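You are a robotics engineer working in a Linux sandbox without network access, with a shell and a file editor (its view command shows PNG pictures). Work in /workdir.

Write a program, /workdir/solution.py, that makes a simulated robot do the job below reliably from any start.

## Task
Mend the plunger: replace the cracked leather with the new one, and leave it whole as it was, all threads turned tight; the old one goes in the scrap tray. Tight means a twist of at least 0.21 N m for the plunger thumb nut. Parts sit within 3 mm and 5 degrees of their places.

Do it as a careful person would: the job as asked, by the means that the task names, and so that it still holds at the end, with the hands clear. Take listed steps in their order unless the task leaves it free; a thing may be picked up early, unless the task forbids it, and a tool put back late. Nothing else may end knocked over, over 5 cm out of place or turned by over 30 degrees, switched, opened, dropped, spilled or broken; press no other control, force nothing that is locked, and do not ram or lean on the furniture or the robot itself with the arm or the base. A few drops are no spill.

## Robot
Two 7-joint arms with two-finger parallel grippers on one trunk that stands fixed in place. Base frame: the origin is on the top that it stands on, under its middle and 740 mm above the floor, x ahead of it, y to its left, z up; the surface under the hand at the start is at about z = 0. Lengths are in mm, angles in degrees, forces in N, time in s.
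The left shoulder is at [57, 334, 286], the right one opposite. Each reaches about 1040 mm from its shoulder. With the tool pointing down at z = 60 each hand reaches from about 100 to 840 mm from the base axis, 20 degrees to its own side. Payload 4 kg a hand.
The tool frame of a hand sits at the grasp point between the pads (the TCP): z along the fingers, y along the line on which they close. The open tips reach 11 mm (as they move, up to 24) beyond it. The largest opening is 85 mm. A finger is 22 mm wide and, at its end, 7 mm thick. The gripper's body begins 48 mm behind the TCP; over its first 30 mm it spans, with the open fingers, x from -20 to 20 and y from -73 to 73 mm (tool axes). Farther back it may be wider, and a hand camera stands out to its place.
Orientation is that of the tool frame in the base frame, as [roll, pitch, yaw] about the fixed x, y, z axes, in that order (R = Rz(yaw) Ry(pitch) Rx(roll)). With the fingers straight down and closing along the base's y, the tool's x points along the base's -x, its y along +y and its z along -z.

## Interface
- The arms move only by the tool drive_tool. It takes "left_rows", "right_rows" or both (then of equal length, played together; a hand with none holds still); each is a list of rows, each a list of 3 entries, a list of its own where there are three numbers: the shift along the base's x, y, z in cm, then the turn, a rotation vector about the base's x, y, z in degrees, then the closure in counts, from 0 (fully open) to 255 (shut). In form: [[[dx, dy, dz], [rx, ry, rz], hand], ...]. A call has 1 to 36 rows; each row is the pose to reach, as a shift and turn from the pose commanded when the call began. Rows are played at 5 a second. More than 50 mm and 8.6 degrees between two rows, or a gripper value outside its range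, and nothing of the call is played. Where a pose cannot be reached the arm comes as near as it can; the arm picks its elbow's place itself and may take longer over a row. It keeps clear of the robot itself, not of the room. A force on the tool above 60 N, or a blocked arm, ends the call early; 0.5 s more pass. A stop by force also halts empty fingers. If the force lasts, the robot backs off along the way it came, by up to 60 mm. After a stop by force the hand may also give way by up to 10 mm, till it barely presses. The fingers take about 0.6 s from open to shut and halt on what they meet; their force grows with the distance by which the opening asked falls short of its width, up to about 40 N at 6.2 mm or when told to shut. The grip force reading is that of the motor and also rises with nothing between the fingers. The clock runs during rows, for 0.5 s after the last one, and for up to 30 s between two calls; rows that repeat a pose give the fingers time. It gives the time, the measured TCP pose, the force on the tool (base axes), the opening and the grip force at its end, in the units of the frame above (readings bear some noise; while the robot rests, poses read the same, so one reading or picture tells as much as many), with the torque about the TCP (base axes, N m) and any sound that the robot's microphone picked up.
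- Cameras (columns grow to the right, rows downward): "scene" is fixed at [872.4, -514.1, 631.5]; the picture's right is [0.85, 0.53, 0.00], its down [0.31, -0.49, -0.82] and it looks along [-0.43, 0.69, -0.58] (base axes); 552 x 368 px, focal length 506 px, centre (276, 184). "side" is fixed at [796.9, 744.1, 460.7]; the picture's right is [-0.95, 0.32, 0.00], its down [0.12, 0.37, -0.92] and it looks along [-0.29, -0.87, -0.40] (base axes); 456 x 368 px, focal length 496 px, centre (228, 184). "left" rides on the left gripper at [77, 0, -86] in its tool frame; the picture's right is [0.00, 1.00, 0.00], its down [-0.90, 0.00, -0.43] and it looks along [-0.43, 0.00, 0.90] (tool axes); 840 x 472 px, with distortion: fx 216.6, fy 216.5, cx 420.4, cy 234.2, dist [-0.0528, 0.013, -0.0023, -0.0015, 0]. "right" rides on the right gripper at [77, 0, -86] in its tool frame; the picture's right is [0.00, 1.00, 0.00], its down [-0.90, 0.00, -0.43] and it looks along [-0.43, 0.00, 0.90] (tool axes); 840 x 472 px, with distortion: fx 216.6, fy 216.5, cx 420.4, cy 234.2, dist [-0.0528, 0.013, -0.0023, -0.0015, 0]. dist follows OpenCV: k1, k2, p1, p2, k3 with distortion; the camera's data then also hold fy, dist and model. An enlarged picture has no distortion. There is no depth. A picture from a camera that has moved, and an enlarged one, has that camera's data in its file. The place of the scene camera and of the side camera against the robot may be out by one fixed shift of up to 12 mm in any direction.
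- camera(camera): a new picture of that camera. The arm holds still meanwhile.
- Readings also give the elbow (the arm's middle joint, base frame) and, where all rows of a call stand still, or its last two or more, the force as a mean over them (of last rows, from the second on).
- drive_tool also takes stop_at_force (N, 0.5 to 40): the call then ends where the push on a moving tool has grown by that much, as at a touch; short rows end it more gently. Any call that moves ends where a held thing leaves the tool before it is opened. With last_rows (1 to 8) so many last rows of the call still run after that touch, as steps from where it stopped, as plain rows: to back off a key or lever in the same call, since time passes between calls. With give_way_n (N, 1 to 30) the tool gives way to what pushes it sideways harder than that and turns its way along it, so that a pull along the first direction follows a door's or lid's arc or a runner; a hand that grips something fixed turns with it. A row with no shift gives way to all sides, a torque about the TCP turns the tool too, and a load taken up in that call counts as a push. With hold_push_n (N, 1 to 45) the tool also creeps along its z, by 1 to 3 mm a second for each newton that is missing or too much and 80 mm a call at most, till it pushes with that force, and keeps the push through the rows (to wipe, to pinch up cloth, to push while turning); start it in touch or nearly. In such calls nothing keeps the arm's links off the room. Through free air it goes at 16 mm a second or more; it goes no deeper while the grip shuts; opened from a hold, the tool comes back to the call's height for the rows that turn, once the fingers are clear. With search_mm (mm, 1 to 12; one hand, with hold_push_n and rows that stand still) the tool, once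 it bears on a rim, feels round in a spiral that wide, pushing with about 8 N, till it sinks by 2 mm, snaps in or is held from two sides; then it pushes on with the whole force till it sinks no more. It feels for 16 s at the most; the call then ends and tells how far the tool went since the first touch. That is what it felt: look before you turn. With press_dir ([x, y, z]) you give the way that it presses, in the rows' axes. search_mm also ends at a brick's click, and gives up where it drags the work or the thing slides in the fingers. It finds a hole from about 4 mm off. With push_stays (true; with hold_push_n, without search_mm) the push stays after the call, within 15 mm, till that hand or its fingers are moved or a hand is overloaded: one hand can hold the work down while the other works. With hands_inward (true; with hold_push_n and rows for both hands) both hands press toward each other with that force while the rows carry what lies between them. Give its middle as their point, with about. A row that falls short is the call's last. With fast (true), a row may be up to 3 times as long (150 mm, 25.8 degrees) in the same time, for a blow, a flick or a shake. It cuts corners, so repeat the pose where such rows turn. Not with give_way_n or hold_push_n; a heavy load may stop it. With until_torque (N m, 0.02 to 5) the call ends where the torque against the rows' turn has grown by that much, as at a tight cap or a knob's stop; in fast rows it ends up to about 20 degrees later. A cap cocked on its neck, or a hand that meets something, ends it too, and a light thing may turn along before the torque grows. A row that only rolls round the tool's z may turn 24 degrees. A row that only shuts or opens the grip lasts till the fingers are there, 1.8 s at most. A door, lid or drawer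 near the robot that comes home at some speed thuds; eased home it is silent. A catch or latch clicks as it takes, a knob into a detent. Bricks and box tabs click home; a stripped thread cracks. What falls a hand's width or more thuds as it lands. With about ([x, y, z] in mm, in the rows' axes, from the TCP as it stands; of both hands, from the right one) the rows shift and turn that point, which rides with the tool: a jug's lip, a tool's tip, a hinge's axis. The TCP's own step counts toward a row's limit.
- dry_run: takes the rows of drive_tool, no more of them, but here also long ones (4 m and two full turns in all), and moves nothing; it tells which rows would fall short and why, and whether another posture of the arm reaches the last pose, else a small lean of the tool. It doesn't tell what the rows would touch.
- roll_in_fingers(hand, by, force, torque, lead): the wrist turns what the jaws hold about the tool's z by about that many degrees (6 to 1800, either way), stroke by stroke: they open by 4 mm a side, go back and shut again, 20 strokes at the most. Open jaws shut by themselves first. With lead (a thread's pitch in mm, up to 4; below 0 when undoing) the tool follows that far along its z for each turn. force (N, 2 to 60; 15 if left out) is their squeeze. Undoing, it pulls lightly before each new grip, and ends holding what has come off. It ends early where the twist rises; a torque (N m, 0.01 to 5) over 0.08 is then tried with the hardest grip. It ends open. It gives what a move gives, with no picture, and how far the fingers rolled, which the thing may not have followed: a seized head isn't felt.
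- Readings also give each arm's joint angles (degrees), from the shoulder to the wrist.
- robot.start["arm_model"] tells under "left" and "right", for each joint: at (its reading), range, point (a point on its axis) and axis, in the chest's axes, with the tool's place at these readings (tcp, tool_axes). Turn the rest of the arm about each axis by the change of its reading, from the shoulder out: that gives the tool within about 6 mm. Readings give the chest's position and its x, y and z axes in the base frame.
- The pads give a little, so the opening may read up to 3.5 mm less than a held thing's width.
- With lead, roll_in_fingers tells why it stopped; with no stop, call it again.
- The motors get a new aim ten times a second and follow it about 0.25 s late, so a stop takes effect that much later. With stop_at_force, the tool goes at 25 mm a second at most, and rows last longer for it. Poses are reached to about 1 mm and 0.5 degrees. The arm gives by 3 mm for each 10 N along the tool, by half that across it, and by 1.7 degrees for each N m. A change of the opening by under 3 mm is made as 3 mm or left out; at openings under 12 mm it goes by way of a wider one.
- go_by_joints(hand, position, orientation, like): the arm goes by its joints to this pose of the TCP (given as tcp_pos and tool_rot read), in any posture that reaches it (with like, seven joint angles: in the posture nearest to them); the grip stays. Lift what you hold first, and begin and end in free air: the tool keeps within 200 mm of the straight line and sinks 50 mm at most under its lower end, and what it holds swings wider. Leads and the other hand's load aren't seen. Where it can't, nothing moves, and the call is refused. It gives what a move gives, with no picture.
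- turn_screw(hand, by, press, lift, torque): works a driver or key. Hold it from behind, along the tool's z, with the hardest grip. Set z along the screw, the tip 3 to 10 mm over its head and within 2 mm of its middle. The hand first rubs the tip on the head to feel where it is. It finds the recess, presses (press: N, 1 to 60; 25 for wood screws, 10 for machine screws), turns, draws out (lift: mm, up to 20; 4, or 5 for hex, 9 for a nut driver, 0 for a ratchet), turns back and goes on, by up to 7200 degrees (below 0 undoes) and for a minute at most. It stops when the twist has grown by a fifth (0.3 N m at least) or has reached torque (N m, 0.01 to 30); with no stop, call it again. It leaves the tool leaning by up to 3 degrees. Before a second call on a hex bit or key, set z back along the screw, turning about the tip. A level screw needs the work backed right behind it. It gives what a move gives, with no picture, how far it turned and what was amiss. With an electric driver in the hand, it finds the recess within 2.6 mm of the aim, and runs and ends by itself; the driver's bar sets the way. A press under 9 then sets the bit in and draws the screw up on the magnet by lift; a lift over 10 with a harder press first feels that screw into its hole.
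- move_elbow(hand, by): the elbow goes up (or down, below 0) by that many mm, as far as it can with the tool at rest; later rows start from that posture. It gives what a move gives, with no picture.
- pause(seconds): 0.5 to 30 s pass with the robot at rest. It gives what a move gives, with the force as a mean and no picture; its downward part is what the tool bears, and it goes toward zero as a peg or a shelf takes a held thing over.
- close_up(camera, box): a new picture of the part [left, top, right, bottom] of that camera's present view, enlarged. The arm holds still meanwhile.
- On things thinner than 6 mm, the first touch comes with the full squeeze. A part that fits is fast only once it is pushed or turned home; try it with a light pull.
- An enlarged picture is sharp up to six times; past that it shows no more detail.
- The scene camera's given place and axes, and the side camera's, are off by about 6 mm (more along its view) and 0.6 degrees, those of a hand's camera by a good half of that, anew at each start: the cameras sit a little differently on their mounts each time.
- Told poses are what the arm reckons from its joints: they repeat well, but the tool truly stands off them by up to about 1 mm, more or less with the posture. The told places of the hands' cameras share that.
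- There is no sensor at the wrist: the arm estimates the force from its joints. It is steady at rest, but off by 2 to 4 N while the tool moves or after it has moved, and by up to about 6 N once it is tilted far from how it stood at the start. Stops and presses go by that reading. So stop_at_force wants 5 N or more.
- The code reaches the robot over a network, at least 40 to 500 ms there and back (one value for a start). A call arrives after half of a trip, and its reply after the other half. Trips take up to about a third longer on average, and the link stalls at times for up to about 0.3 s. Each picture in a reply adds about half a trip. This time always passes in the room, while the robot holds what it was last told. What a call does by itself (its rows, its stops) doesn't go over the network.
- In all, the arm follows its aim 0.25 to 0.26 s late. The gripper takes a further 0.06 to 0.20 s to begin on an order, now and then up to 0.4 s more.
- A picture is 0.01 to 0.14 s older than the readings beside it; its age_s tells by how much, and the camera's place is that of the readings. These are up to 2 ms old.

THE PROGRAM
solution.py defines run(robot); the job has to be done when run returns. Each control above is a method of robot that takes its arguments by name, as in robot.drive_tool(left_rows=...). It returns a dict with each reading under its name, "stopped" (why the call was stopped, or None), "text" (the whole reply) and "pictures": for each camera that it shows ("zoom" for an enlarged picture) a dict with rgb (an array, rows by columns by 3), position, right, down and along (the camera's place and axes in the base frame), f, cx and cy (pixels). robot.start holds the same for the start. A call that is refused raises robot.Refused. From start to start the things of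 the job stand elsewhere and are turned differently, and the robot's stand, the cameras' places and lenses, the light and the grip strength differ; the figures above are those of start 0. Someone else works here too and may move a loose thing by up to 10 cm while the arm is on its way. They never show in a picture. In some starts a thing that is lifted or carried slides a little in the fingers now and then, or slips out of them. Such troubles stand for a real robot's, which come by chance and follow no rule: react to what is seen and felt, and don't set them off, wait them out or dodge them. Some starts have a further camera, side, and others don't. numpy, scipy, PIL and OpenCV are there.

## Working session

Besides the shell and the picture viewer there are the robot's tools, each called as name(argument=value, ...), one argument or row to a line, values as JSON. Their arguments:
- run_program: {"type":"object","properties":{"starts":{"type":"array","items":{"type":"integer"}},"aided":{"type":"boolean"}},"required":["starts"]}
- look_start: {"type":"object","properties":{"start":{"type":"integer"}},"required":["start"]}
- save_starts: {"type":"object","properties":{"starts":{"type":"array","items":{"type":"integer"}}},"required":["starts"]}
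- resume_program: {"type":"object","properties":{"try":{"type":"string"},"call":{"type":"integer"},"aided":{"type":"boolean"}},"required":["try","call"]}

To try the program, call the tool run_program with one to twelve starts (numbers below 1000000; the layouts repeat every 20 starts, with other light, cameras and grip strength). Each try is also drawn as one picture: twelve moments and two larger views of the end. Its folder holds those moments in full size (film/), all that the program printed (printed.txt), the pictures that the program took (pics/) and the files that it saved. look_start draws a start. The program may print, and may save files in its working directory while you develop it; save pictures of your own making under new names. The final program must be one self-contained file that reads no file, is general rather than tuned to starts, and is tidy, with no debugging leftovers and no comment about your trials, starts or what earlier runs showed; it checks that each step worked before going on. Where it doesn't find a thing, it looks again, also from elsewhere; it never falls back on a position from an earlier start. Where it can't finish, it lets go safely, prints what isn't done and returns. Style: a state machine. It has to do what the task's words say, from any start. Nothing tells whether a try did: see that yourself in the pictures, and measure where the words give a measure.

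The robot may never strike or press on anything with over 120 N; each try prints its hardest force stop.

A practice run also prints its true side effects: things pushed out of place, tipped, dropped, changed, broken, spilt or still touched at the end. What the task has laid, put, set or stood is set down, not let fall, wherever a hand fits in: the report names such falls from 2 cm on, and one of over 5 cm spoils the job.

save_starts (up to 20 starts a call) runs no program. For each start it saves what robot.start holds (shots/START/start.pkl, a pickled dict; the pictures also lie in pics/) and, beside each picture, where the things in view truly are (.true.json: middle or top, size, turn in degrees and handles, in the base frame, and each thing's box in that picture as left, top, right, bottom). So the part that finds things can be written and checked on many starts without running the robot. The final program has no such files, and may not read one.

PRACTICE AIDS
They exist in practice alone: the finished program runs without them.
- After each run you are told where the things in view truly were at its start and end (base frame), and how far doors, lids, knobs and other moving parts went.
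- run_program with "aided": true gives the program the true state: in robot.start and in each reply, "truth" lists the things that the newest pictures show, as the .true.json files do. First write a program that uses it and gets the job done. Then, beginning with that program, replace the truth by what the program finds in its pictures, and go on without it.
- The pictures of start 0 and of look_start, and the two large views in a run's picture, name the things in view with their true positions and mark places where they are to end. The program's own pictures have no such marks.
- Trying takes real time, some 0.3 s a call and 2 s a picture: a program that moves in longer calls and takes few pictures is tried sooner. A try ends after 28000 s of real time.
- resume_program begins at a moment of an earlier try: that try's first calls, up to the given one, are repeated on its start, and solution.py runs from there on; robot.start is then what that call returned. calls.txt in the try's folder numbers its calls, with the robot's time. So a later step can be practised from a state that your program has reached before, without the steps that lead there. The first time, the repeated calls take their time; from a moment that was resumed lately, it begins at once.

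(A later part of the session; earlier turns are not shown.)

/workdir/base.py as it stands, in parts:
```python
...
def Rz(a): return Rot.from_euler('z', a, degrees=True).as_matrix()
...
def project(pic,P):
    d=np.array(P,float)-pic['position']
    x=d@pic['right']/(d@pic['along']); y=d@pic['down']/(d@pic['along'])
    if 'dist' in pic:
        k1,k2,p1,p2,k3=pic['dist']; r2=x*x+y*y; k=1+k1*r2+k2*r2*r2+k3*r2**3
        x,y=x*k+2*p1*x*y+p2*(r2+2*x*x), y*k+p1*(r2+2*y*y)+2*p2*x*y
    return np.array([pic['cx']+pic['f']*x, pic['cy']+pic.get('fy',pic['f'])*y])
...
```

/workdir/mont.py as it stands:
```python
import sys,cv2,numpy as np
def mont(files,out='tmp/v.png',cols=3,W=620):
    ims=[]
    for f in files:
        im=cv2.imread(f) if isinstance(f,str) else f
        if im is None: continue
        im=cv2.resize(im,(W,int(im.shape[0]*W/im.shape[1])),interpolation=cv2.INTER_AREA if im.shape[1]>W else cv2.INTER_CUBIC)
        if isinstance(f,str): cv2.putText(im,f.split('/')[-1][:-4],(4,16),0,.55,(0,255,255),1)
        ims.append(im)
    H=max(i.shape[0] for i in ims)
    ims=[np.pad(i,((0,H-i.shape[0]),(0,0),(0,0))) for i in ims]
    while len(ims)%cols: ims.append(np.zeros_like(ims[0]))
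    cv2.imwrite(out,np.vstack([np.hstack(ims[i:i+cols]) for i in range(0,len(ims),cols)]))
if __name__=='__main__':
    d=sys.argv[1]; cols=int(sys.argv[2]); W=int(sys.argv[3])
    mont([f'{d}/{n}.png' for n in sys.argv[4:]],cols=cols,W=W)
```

View /workdir/tmp/v.png

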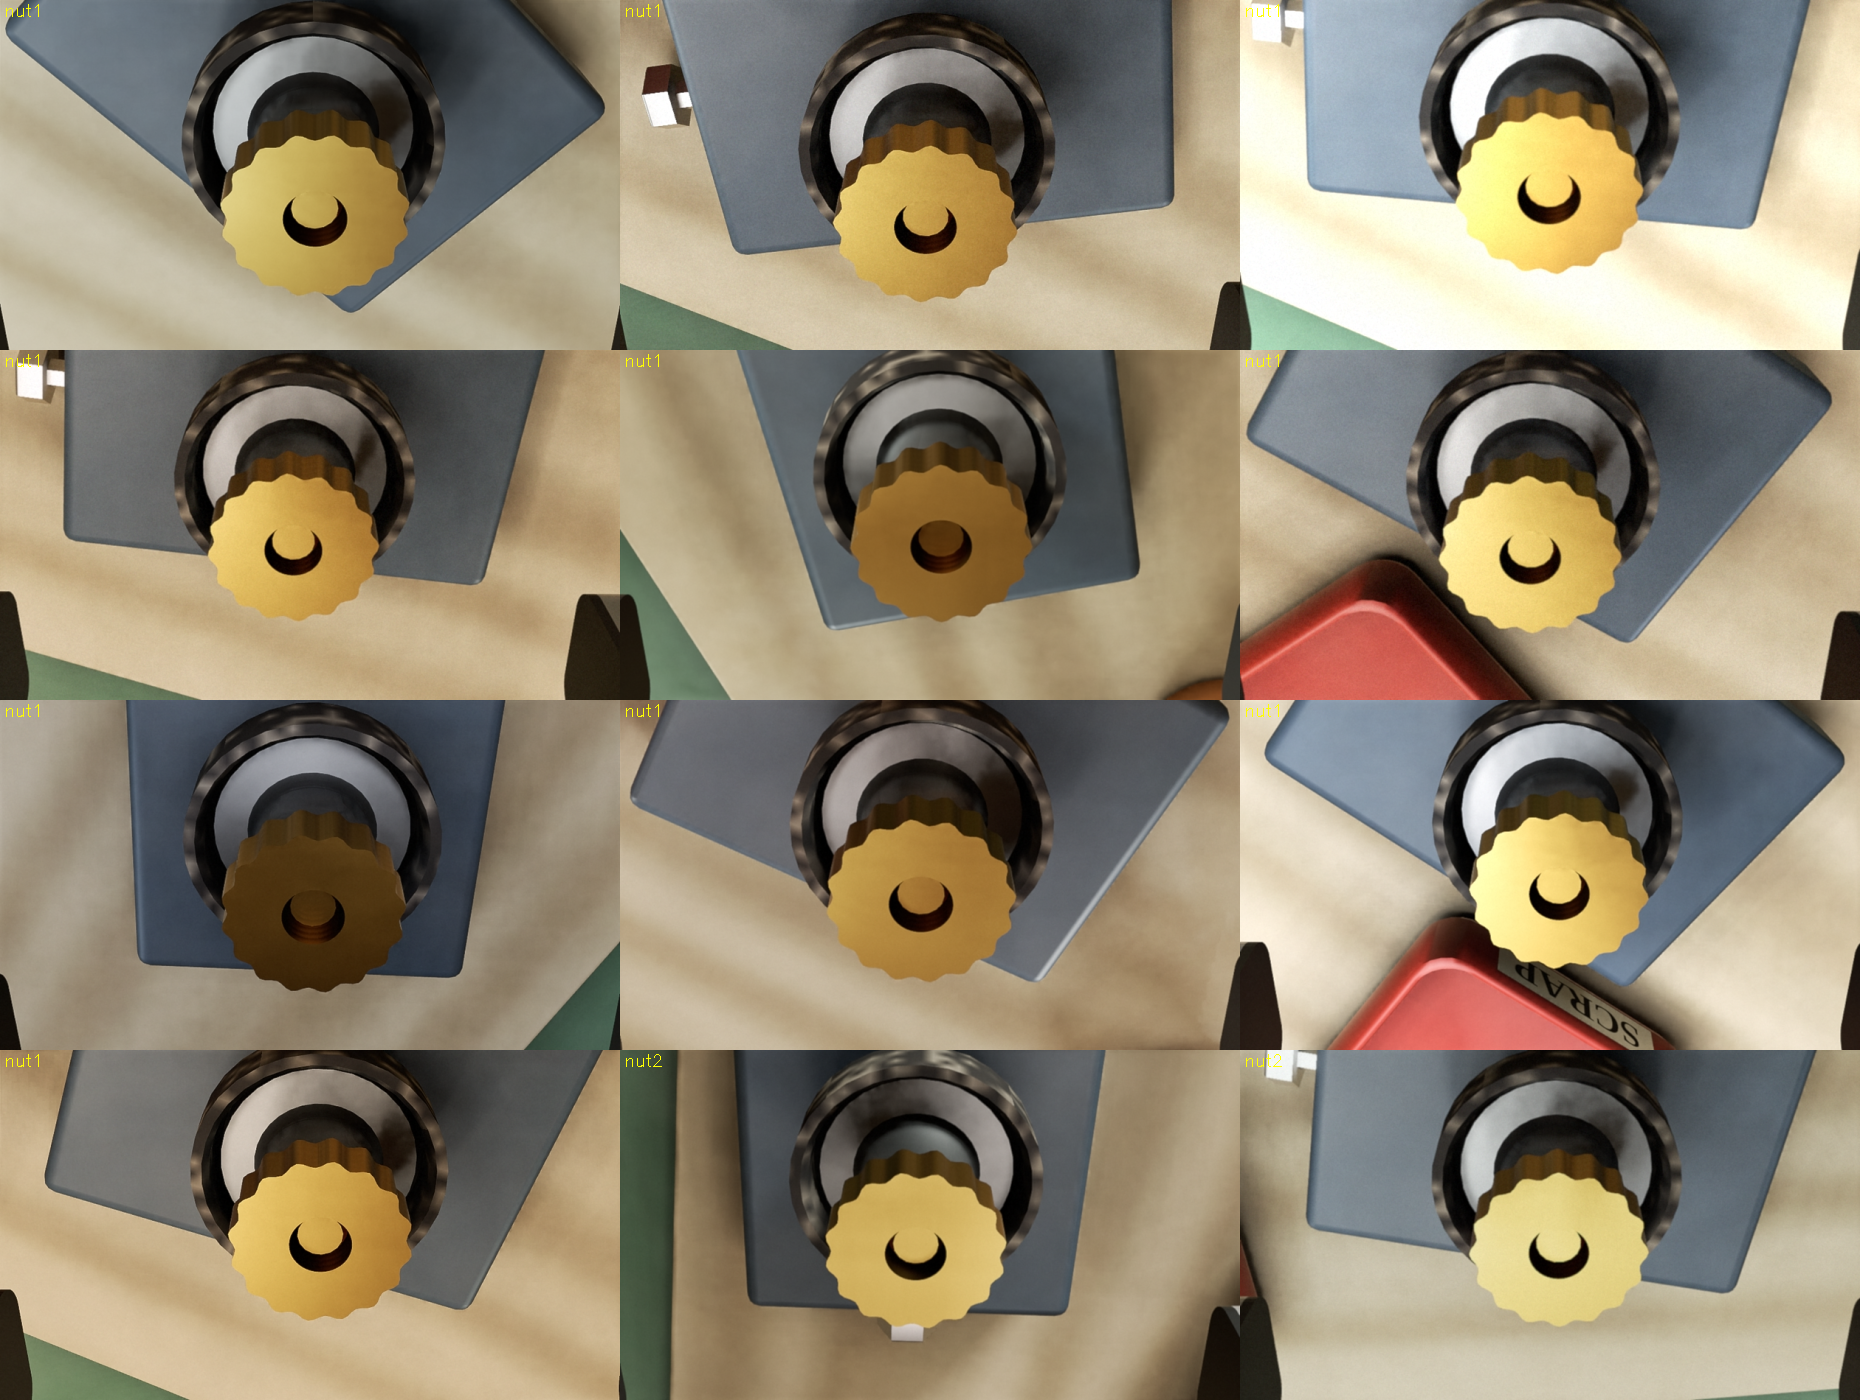

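View /workdir/tmp/w.png

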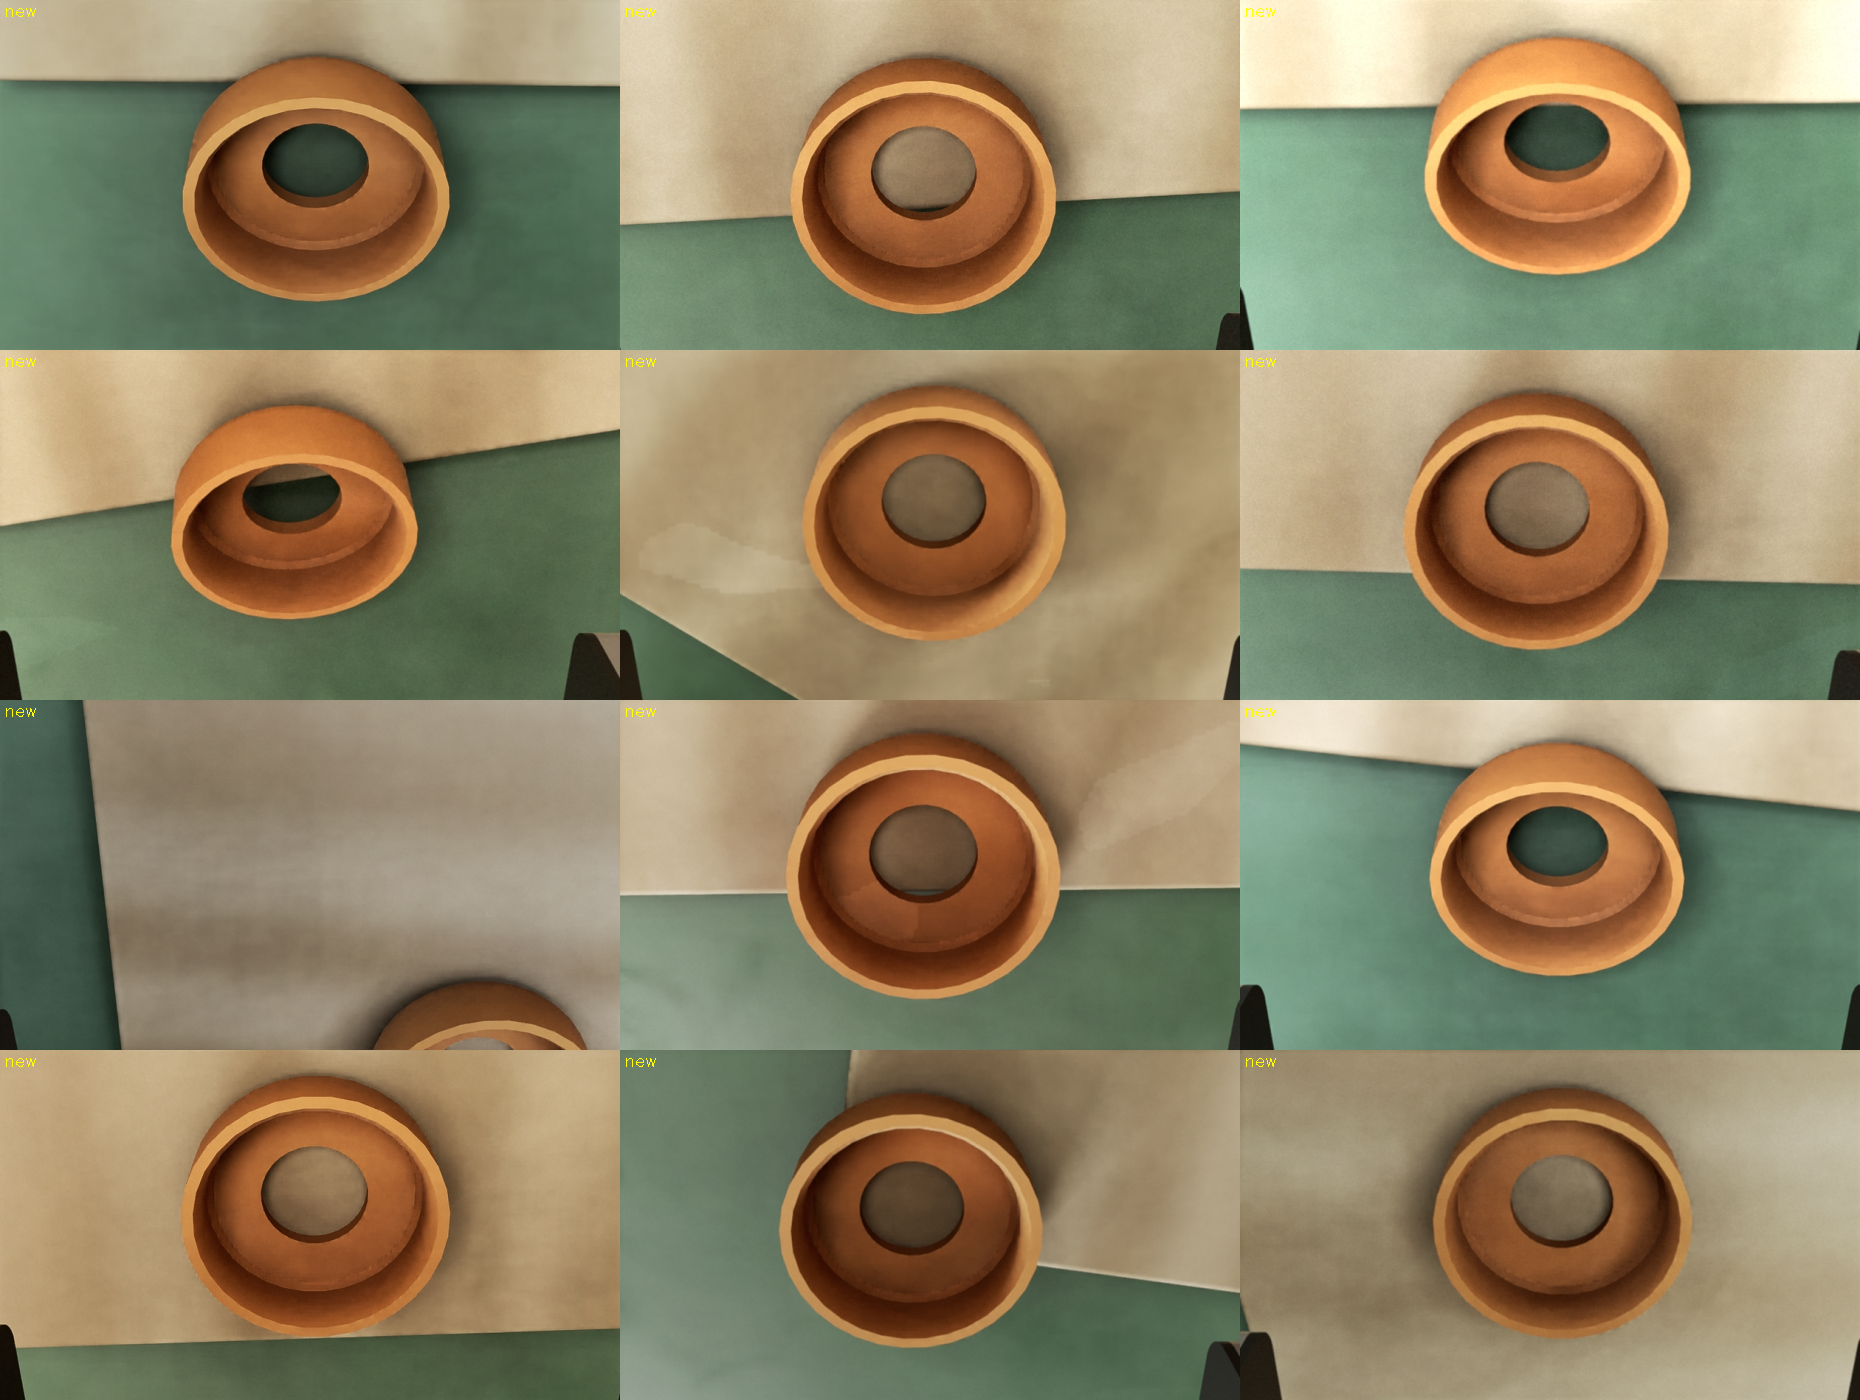

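```bash
cd /workdir && ls runs/006_start0 runs/010_start0 runs/011_start0 runs/012_start0 runs/013_start0 | grep png | tr '\n' ' ' && python3 -c "
from mont import mont
r='runs/%03d_start0/%s.png'
mont([r%a for a in [(6,'h1'),(6,'h2'),(6,'h3'),(6,'h4'),(11,'a0'),(11,'a1'),(11,'a2'),(11,'a3'),(11,'a5'),(11,'a6'),(11,'a7'),(12,'a0'),(13,'a0'),(13,'a1'),(13,'a2'),(13,'a3')]],cols=4,W=480)"
```

```text
film.png h1.png h2.png h3.png h4.png h5.png s1.png s3.png s5.png a3.png b0.png b1.png b2.png b3.png film.png s0.png sc.png a0.png a1.png a2.png a3.png a4.png a5.png a6.png a7.png film.png s7.png a0.png a1.png a2.png a3.png film.png s4.png s5.png a0.png a1.png a2.png a3.png film.png s4.png s5.png 
```

View /workdir/tmp/v.png

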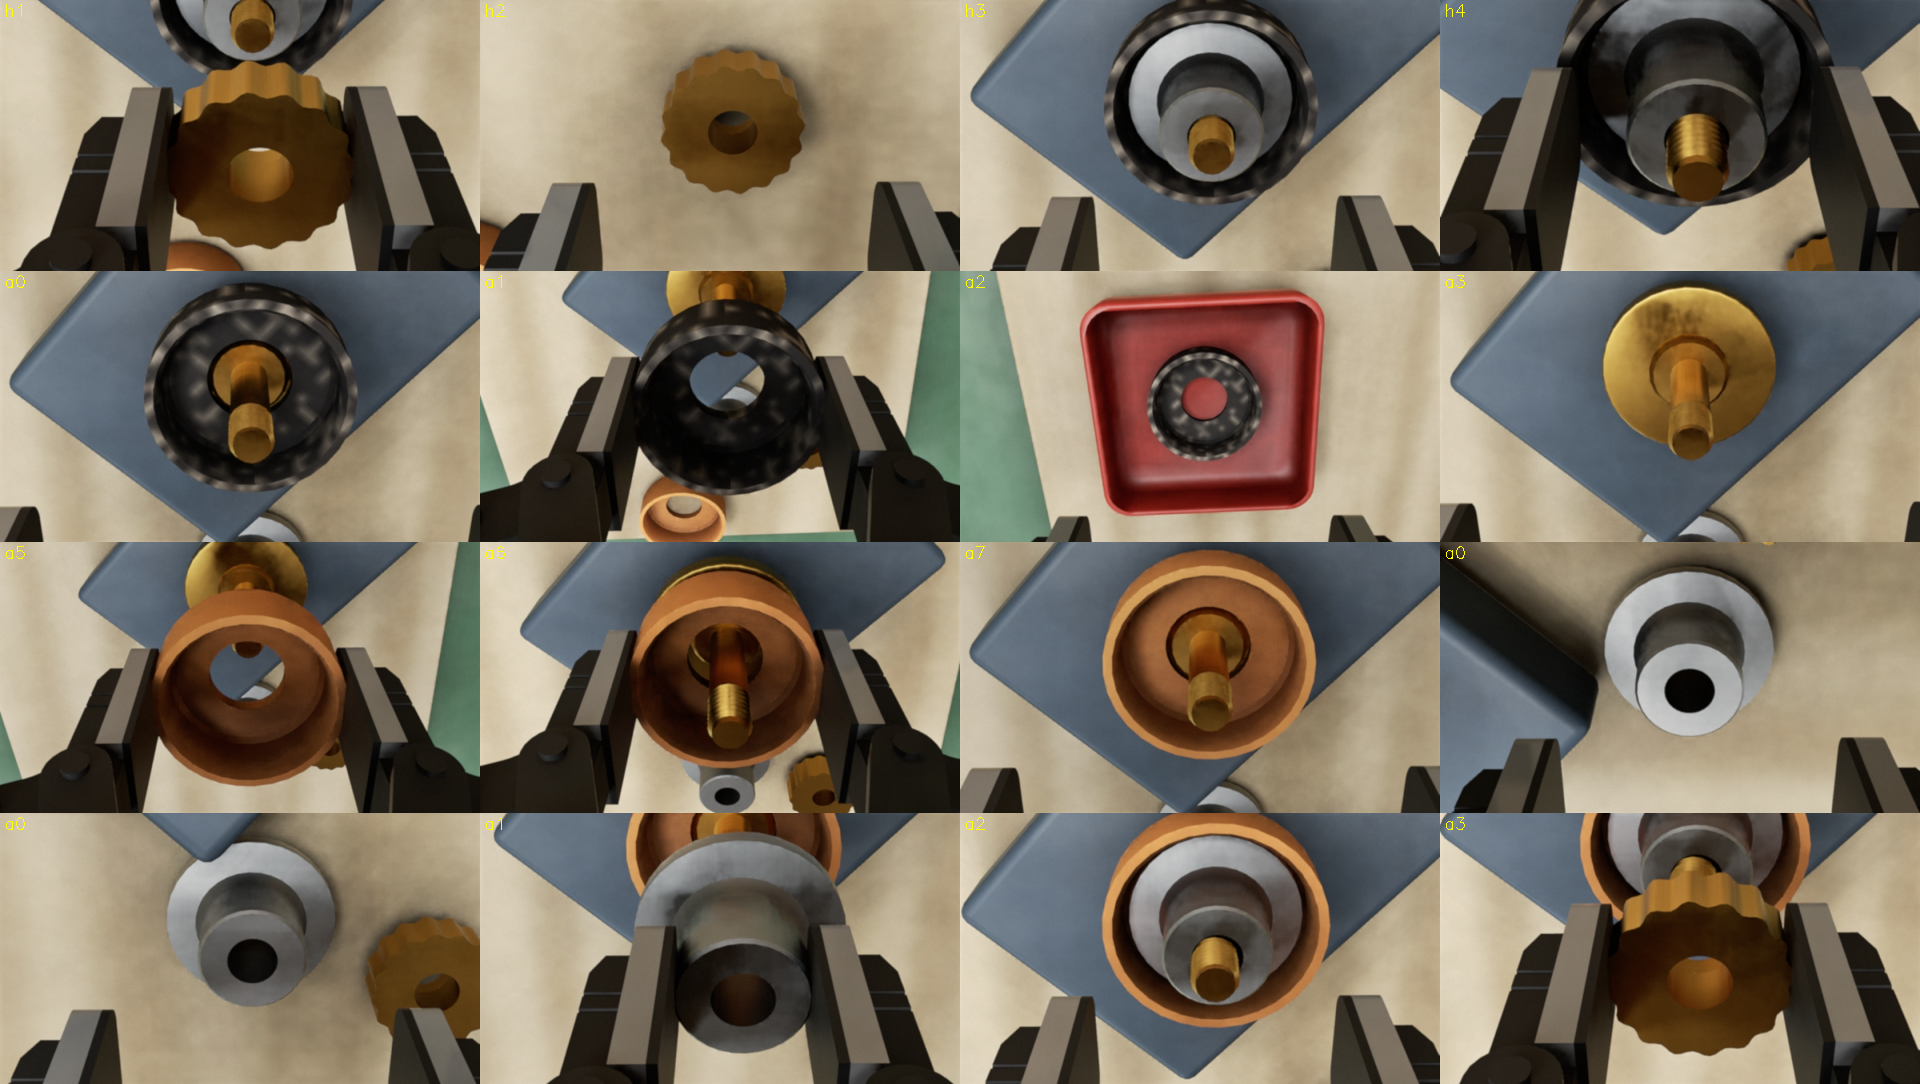

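```bash
cd /workdir && python3 -c "
import pickle,numpy as np
s=pickle.load(open('shots/0/start.pkl','rb'))
print([k for k in s])
for h in ('left','right'):
    m=s['arm_model'][h]
    print(h, m)
print({k:(v if k!='rgb' else v.shape) for k,v in s['pictures']['right'].items()})
d=pickle.load(open('runs/015_start36/nut0.pkl','rb'))
print({k:v for k,v in d['last'].items() if k not in('truth','text')})
print({k:(v if k!='rgb' else v.shape) for k,v in d['pic'].items()})
for i in range(20):
    s=pickle.load(open(f'shots/{i}/start.pkl','rb')); p=s['pictures']['scene']; q=s['pictures']['right']
    print(i,p['position'],p['f'],p['rgb'].shape,q['f'],q['cx'],q['cy'],q['rgb'].shape,s['chest position'])
"; grep -h "joints allow" -r runs/*/printed.txt | sort | uniq | head -5; cat runs/015_start36/calls.txt | head -30
```

```text
['stopped', 'text', 'time_s', 'left_tcp_pos', 'left_tool_rot', 'left_contact_force', 'left_ft_torque', 'left_opening', 'left_grip_force', 'left_joint angles', 'left_elbow', 'right_tcp_pos', 'right_tool_rot', 'right_contact_force', 'right_ft_torque', 'right_opening', 'right_grip_force', 'right_joint angles', 'right_elbow', 'chest position', 'chest axes', 'pictures', 'arm_model']
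left {'at': [-33.76, 26.31, -65.29, 83.92, 24.15, 84.71, 148.65], 'range': [[-175.0, 175.0], [-126.0, 126.0], [-175.0, 175.0], [2.0, 145.0], [-175.0, 175.0], [-117.0, 117.0], [-175.0, 175.0]], 'point': [[60.0, 330.0, -128.3], [57.0, 334.5, 0.0], [131.0, 391.6, 188.6], [205.7, 438.3, 379.8], [380.2, 325.2, 363.7], [470.2, 270.2, 354.3], [471.0, 270.6, 186.8]], 'axis': [[0.0, 0.0, -1.0], [-0.5557, 0.8314, 0.0], [0.3685, 0.2463, 0.8964], [0.4447, 0.8001, -0.4026], [0.8508, -0.5179, -0.0893], [0.5203, 0.854, 0.0053], [0.0052, 0.003, -1.0]], 'slides': [False, False, False, False, False, False, False], 'tcp': [471.7, 271.0, 44.8], 'tool_axes': [[-1.0, 0.0, -0.0052], [0.0, 1.0, 0.003], [0.0052, 0.003, -1.0]]}
right {'at': [0.8, 20.52, -36.77, 87.21, 12.48, 76.33, 141.26], 'range': [[-175.0, 175.0], [-126.0, 126.0], [-175.0, 175.0], [2.0, 145.0], [-175.0, 175.0], [-117.0, 117.0], [-175.0, 175.0]], 'point': [[60.0, -330.0, -128.3], [60.1, -335.4, 0.0], [133.9, -340.7, 197.1], [204.0, -334.6, 395.4], [358.3, -202.7, 347.8], [438.5, -138.1, 322.9], [438.6, -137.9, 155.5]], 'axis': [[0.0, 0.0, 1.0], [-0.014, 0.9999, 0.0], [-0.3505, -0.0049, -0.9366], [-0.5717, 0.7932, 0.2098], [-0.758, -0.6085, 0.2349], [-0.6261, 0.7798, -0.0003], [-0.0013, -0.0006, 1.0]], 'slides': [False, False, False, False, False, False, False], 'tcp': [438.8, -137.8, 13.4], 'tool_axes': [[-1.0, -0.0004, -0.0013], [-0.0004, 1.0, 0.0006], [0.0013, 0.0006, -1.0]]}
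{'position': array([ 362.7, -137. ,  384.2]), 'right': array([-1.7e-03,  1.0e+00,  8.0e-04]), 'down': array([0.9023, 0.0012, 0.4311]), 'along': array([ 0.4311,  0.0015, -0.9023]), 'f': 216.6, 'cx': 420.4, 'cy': 234.2, 'fy': 216.5, 'dist': array([-0.0528,  0.013 , -0.0023, -0.0015,  0.    ]), 'model': 'radial', 'age_s': 0.054, 'rgb': (472, 840, 3)}
{'stopped': None, 'time_s': 8.5, 'left_tcp_pos': [399.9, 450.0, 340.1], 'left_tool_rot': [-179.9, 0.0, -159.9], 'left_contact_force': [0.2, 0.6, 0.9], 'left_ft_torque': [-0.27, 0.06, -0.15], 'left_opening': 85.1, 'left_grip_force': 0.1, 'left_joint angles': [-42.9, 8.4, -27.1, 92.3, 3.8, 80.2, 175.3], 'left_elbow': [99.0, 374.1, 702.1], 'right_tcp_pos': [548.4, -83.6, 291.2], 'right_tool_rot': [179.3, 7.4, 165.0], 'right_contact_force': [-2.4, -1.5, -1.0], 'right_ft_torque': [0.24, -0.49, 0.04], 'right_opening': 85.1, 'right_grip_force': 0.0, 'right_joint angles': [61.4, 70.2, 121.6, 72.2, -79.4, 117.6, -175.5], 'right_elbow': [263.2, 12.0, 422.9], 'right hand out of reach, approached as far as the arm can': 'row 1 (row 1: joint 6, 7 at its end (1 is at the shoulder); short by 10.0 mm and 1.0 degrees)', "right joints allow a turn about the tool's z of": [0.0, -360.0], 'chest position': [0.0, -0.2, 285.8], 'chest axes': [[1.0, 0.0, 0.0], [0.0, 1.0, 0.0], [0.0, 0.0, 1.0]]}
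{'position': array([463.4, -63. , 366.1]), 'right': array([0.2568, 0.9663, 0.0133]), 'down': array([ 0.8101, -0.2227,  0.5424]), 'along': array([ 0.5271, -0.1285, -0.84  ]), 'f': 1119.3, 'cx': 543.4, 'cy': 74.1, 'age_s': 0.045, 'rgb': (475, 840, 3)}
0 [ 872.4 -514.1  631.5] 505.5 (368, 552, 3) 216.6 420.4 234.2 (472, 840, 3) [-0.0, 0.0, 286.0]
1 [825.3 582.3 671.9] 477.6 (368, 552, 3) 216.6 420.4 234.2 (472, 840, 3) [-0.0, 0.2, 285.8]
2 [ 959.9 -513.5  601.1] 505.5 (368, 552, 3) 216.6 420.4 234.2 (472, 840, 3) [0.1, 0.1, 285.7]
3 [ 866.9  639.5 1046.8] 505.5 (368, 552, 3) 216.6 420.4 234.2 (472, 840, 3) [-0.2, -0.0, 285.7]
4 [1011.5 -689.1  853.3] 505.5 (368, 552, 3) 216.6 420.4 234.2 (472, 840, 3) [-0.2, 0.2, 285.7]
5 [674.1 523.  736.1] 487.7 (368, 552, 3) 216.6 420.4 234.2 (472, 840, 3) [-0.2, -0.2, 285.7]
6 [739.5 559.4 663.9] 478.2 (368, 552, 3) 216.6 420.4 234.2 (472, 840, 3) [0.1, 0.2, 285.9]
7 [ 926.1 -229.5  760.1] 505.5 (368, 552, 3) 216.6 420.4 234.2 (472, 840, 3) [0.2, 0.1, 285.7]
8 [821.7 419.4 708. ] 431.8 (368, 552, 3) 216.6 420.4 234.2 (472, 840, 3) [0.1, 0.2, 285.8]
9 [ 994.4 -764.6  794.3] 505.5 (368, 552, 3) 216.6 420.4 234.2 (472, 840, 3) [0.0, -0.0, 286.1]
10 [1038.9  -29.9  771.1] 505.5 (368, 552, 3) 216.6 420.4 234.2 (472, 840, 3) [0.1, -0.1, 285.8]
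11 [ 893.7 -273.   835.9] 490.9 (368, 552, 3) 216.6 420.4 234.2 (472, 840, 3) [-0.2, -0.0, 285.8]
12 [ 922.3 -618.7  604.2] 505.5 (368, 552, 3) 216.6 420.4 234.2 (472, 840, 3) [-0.1, 0.1, 285.6]
13 [1002.9  620.3 1033.1] 505.5 (368, 552, 3) 216.6 420.4 234.2 (472, 840, 3) [0.2, 0.0, 285.6]
14 [1222.6 -326.6  718.8] 438.0 (368, 552, 3) 216.6 420.4 234.2 (472, 840, 3) [-0.0, 0.0, 285.7]
15 [946.  458.  645.8] 505.5 (368, 552, 3) 216.6 420.4 234.2 (472, 840, 3) [-0.1, -0.1, 285.8]
16 [1156.  -329.9  808.7] 408.9 (368, 552, 3) 216.6 420.4 234.2 (472, 840, 3) [0.1, -0.1, 285.7]
17 [692.  480.8 805.5] 505.5 (368, 552, 3) 216.6 420.4 234.2 (472, 840, 3) [0.1, -0.1, 285.7]
18 [ 859.5 -421.4  780. ] 505.5 (368, 552, 3) 216.6 420.4 234.2 (472, 840, 3) [-0.2, -0.1, 285.6]
19 [ 688.6 -665.1  612. ] 502.7 (368, 552, 3) 216.6 420.4 234.2 (472, 840, 3) [-0.0, 0.2, 285.7]
['stopped', 'text', 'time_s', 'left_tcp_pos', 'left_tool_rot', 'left_contact_force', 'left_ft_torque', 'left_opening', 'left_grip_force', 'left_joint angles', 'left_elbow', 'right_tcp_pos', 'right_tool_rot', 'right_contact_force', 'right_ft_torque', 'right_opening', 'right_grip_force', 'right_joint angles', 'right_elbow', "right joints allow a turn about the tool's z of", 'chest position', 'chest axes', 'truth', 'pictures'] []
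right joints allow a turn about the tool's z of: [270.0, -140.0]
right joints allow a turn about the tool's z of: [280.0, -140.0]
right joints allow a turn about the tool's z of: [360.0, -10.0]
1 3.5 s drive_tool
2 6.1 s drive_tool
3 6.2 s close_up
4 6.4 s camera
5 7.5 s drive_tool
6 7.6 s close_up
7 8.5 s drive_tool
8 8.6 s close_up
9 9.6 s drive_tool
10 9.7 s close_up
11 13.6 s drive_tool
12 13.7 s close_up
13 17.6 s drive_tool
14 21.4 s drive_tool
15 21.6 s close_up
16 24.1 s drive_tool
17 25.7 s drive_tool
18 25.8 s close_up
19 27.7 s drive_tool
20 30.1 s drive_tool
21 30.2 s close_up
```

```bash
cd /workdir && cat > tmp/cols.py <<'E'
import json,pickle,numpy as np,cv2,glob
from base import *
def samp(pic,P,r=1):
    out=[]
    for p in P:
        u=project(pic,p); x,y=int(round(u[0])),int(round(u[1]))
        if r<=x<pic['rgb'].shape[1]-r and r<=y<pic['rgb'].shape[0]-r: out.append(pic['rgb'][y-r:y+r+1,x-r:x+r+1].reshape(-1,3).mean(0))
    return np.median(out,0) if out else None
ring=lambda c,r,z:[[c[0]+r*np.cos(a),c[1]+r*np.sin(a),z] for a in np.arange(0,6.28,.3)]
def feats(c): 
    if c is None: return '      -       '
    r,g,b=c+4; return '%5.2f %5.2f %3d'%((r-g)/(r+g),(g-b)/(g+b),c.max())
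def row(tag,pic,T):
    n=T['plunger thumb nut']['centre'];L=T['new leather']['centre']; B=T['plunger work board']
    R=Rz(B['yaw']); c=np.array(B['centre'])
    bp=[c+R@[x,y,4] for x in range(-200,201,40) for y in (-105,105)]
    gp=[c+R@[x,y,-5] for x in (-260,260) for y in range(-100,101,40)]
    s=[samp(pic,bp),samp(pic,gp),samp(pic,ring(n,42,34)),samp(pic,ring(n,10,101),0),samp(pic,ring(L,17,L[2]),0),samp(pic,ring(T['scrap tray']['centre'],25,20)) if 'scrap tray' in T else None]
    print(tag,' | '.join(map(feats,s)))
print('        board            table            block            nut              leather          tray')
for i in range(20):
    T={}
    for c in ('scene','side','left','right'):
        try:
            for t in json.load(open(f'shots/{i}/pics/000_{c}.true.json'))['things']: T[t['name']]=t
        except Exception as e: pass
    s=pickle.load(open(f'shots/{i}/start.pkl','rb'))
    row('sc%2d'%i,s['pictures']['scene'],T)
for d in sorted(glob.glob('runs/015*')):
    s=pickle.load(open(d+'/sv1.pkl','rb')); row('sv'+d[-2:],s['pic'],s['truth'])
    s=pickle.load(open(d+'/scene.pkl','rb')); row('sc'+d[-2:],s['pic'],s['truth'])
E
PYTHONPATH=. python3 tmp/cols.py
```

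```text
Traceback (most recent call last):
  File "/workdir/tmp/cols.py", line 1, in <module>
    import json,pickle,numpy as np,cv2,glob
ModuleNotFoundError: No module named 'cv2'
```

```bash
cd /workdir && echo $PYTHONPATH && cp tmp/cols.py cols.py && python3 cols.py
```

```text
        board            table            block            nut              leather          tray
sc 0  0.02  0.05 217 | -0.11  0.06 161 | -0.05 -0.00 131 |  0.04  0.08 213 |  0.11  0.09 197 |  0.27  0.01 187
sc 1  0.00  0.05 204 | -0.10  0.09 144 | -0.07 -0.06 131 |  0.10  0.32 149 |  0.16  0.24 175 |  0.28  0.02 197
sc 2  0.03  0.06 198 | -0.11  0.07 146 | -0.04 -0.06 130 |  0.08  0.26 200 |  0.18  0.21 181 |  0.27  0.01 190
sc 3  0.06  0.10 229 | -0.09  0.11 143 | -0.03  0.01 106 |  0.17  0.38 149 |  0.07  0.13 218 |  0.35  0.08 208
sc 4  0.04  0.09 181 | -0.10  0.08 115 | -0.02 -0.03 110 |  0.06  0.10 164 |  0.06  0.14  85 |  0.30  0.01 147
sc 5  0.02  0.09 205 | -0.07  0.12 136 | -0.05 -0.00 113 |  0.13  0.34 139 |  0.20  0.36 116 |  0.42  0.09 194
sc 6  0.06  0.10 203 | -0.02  0.13 116 | -0.01 -0.01 114 |  0.10  0.24 206 |  0.27  0.31 125 |  0.40  0.08 180
sc 7  0.04  0.08 211 | -0.09  0.10 149 | -0.02 -0.02 133 |  0.03  0.14 247 |  0.18  0.23 166 |  0.24  0.04 204
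sc 8  0.05  0.07 209 | -0.09  0.06 146 | -0.04 -0.04 119 |  0.13  0.28 156 |  0.24  0.19 105 |  0.36  0.03 199
sc 9  0.01  0.05 198 | -0.10  0.06 153 | -0.05 -0.03 127 |  0.05  0.14 157 |  0.17  0.23 126 |  0.31  0.05 182
sc10  0.05  0.07 209 | -0.09  0.09 138 | -0.02 -0.02 104 |  0.12  0.27 181 |  0.19  0.24 166 |  0.36  0.04 189
sc11  0.03  0.08 226 | -0.07  0.09 161 | -0.03 -0.01 141 |  0.04  0.05  48 |  0.09  0.18 160 |  0.22  0.04 222
sc12  0.04  0.10 190 | -0.10  0.09 148 | -0.05 -0.03 102 |  0.08  0.28 191 |  0.19  0.27 122 |  0.30  0.03 174
sc13  0.03  0.07 216 | -0.11  0.07 161 | -0.04  0.04 132 |  0.05  0.14 220 | -0.03  0.20 147 |  0.29  0.05 206
sc14  0.01  0.04 212 | -0.09  0.08 162 | -0.07 -0.04 146 |  0.14  0.34 137 |  0.04  0.07 195 |       -       
sc15  0.02  0.08 183 | -0.11  0.04 143 | -0.06 -0.05 102 |  0.07  0.24 168 |  0.10  0.21 139 |  0.34  0.04 169
sc16  0.05  0.08 232 | -0.07  0.09 151 |  0.02 -0.00 116 |  0.14  0.28 180 |  0.20  0.21 175 |       -       
sc17  0.03  0.08 191 | -0.14  0.12 123 | -0.06 -0.05 109 |  0.18  0.52 101 |  0.20  0.31 110 |  0.34  0.05 186
sc18  0.08  0.14 218 | -0.06  0.12 148 | -0.01 -0.01 118 |  0.14  0.11 145 |  0.25  0.19  84 |  0.33  0.07 203
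sc19  0.03  0.08 242 | -0.05  0.11 177 | -0.00  0.03 130 |  0.32  0.09 220 |  0.11  0.23 173 |  0.30  0.06 217
sv21  0.02  0.07 210 | -0.07  0.10 143 | -0.05 -0.01 132 |  0.06  0.29 221 |  0.18  0.25 196 |  0.29  0.05 209
sc21  0.04  0.07 187 | -0.08  0.08 138 | -0.02 -0.01 112 |  0.04  0.10 198 |  0.14  0.22 143 |  0.28  0.05 177
sv24  0.04  0.10 207 | -0.10  0.11 146 | -0.02 -0.02 138 |  0.00  0.06 255 |  0.21  0.25 189 |  0.28  0.05 211
sc24  0.01  0.07 188 | -0.11  0.07 148 | -0.05 -0.01 112 |  0.46  0.13 104 |  0.14  0.19 143 |  0.25  0.02 171
sv26  0.01  0.06 253 | -0.07  0.08 190 | -0.05 -0.04 168 |  0.00  0.17 255 |  0.19  0.24 207 |  0.25  0.04 253
sc26  0.03  0.06 231 | -0.08  0.08 157 | -0.04 -0.03 117 |  0.12  0.34 167 |  0.21  0.27 161 |  0.31  0.04 223
sv29  0.05  0.10 225 | -0.06  0.15 127 | -0.01  0.02 120 |  0.09  0.30 230 |  0.26  0.30 175 |  0.34  0.09 214
sc29  0.04  0.10 184 | -0.05  0.12 124 | -0.02  0.00  86 |  0.12  0.35 165 |  0.26  0.34 145 |  0.32  0.07 179
sv30  0.04  0.10 209 | -0.10  0.11 150 | -0.02 -0.01 115 |  0.03  0.17 255 |  0.25  0.27 156 |  0.31  0.06 196
sc30  0.05  0.12 184 | -0.09  0.13 133 | -0.01  0.00 106 |  0.08  0.26 183 |  0.21  0.31 112 |  0.42  0.10 167
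sv32  0.08  0.13 156 | -0.12  0.13 111 | -0.03 -0.00  78 |  0.17  0.38 112 |  0.26  0.31 130 |  0.36  0.06 144
sc32  0.06  0.11 179 | -0.13  0.11 124 | -0.05 -0.03  88 |  0.04  0.22 205 |  0.18  0.18 131 |  0.39  0.06 147
sv33  0.04  0.09 219 | -0.12  0.11 146 | -0.04  0.03 126 |  0.10  0.33 209 |  0.21  0.27 190 |  0.23  0.05 225
sc33  0.03  0.09 197 | -0.11  0.10 148 | -0.05 -0.03 122 |  0.07  0.30 140 |  0.20  0.31 107 |  0.36  0.07 194
sv34  0.03  0.06 169 | -0.13  0.07 112 | -0.01 -0.07 103 |  0.07  0.27 181 |  0.20  0.22 148 |       -       
sc34 -0.00  0.08 142 | -0.11  0.07 136 | -0.03 -0.03 107 | -0.03  0.27 106 |  0.09  0.09 173 |       -       
sv36  0.02  0.06 184 | -0.12  0.10 121 | -0.01 -0.03 104 |  0.07  0.28 175 |  0.19  0.25 151 |       -       
sc36  0.05  0.08 217 | -0.11  0.11 134 | -0.02  0.03 126 |  0.13  0.30 188 |  0.19  0.23 187 |       -       
sv37  0.05  0.11 175 | -0.09  0.12 115 | -0.01  0.02  83 |  0.17  0.38 145 |  0.25  0.27 134 |  0.37  0.07 162
sc37  0.03  0.09 210 | -0.10  0.09 149 | -0.03 -0.01 117 |  0.11  0.23 193 |  0.17  0.25 136 |  0.39  0.05 185
sv38  0.03  0.06 243 | -0.11  0.07 167 | -0.05 -0.04 160 |  0.10  0.32 216 |  0.20  0.22 198 |  0.26  0.02 244
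sc38  0.02  0.05 194 | -0.08  0.07 141 | -0.05 -0.04 107 |  0.11  0.26 164 |  0.16  0.23 146 |  0.37  0.03 187
sv39  0.06  0.12 212 | -0.08  0.15 127 |  0.01  0.06 114 |  0.08  0.30 232 |  0.20  0.29 182 |  0.29  0.08 209
sc39  0.03  0.09 202 | -0.09  0.11 139 | -0.03 -0.01 101 |  0.14  0.36 158 |  0.28  0.37 131 |  0.34  0.09 194
```

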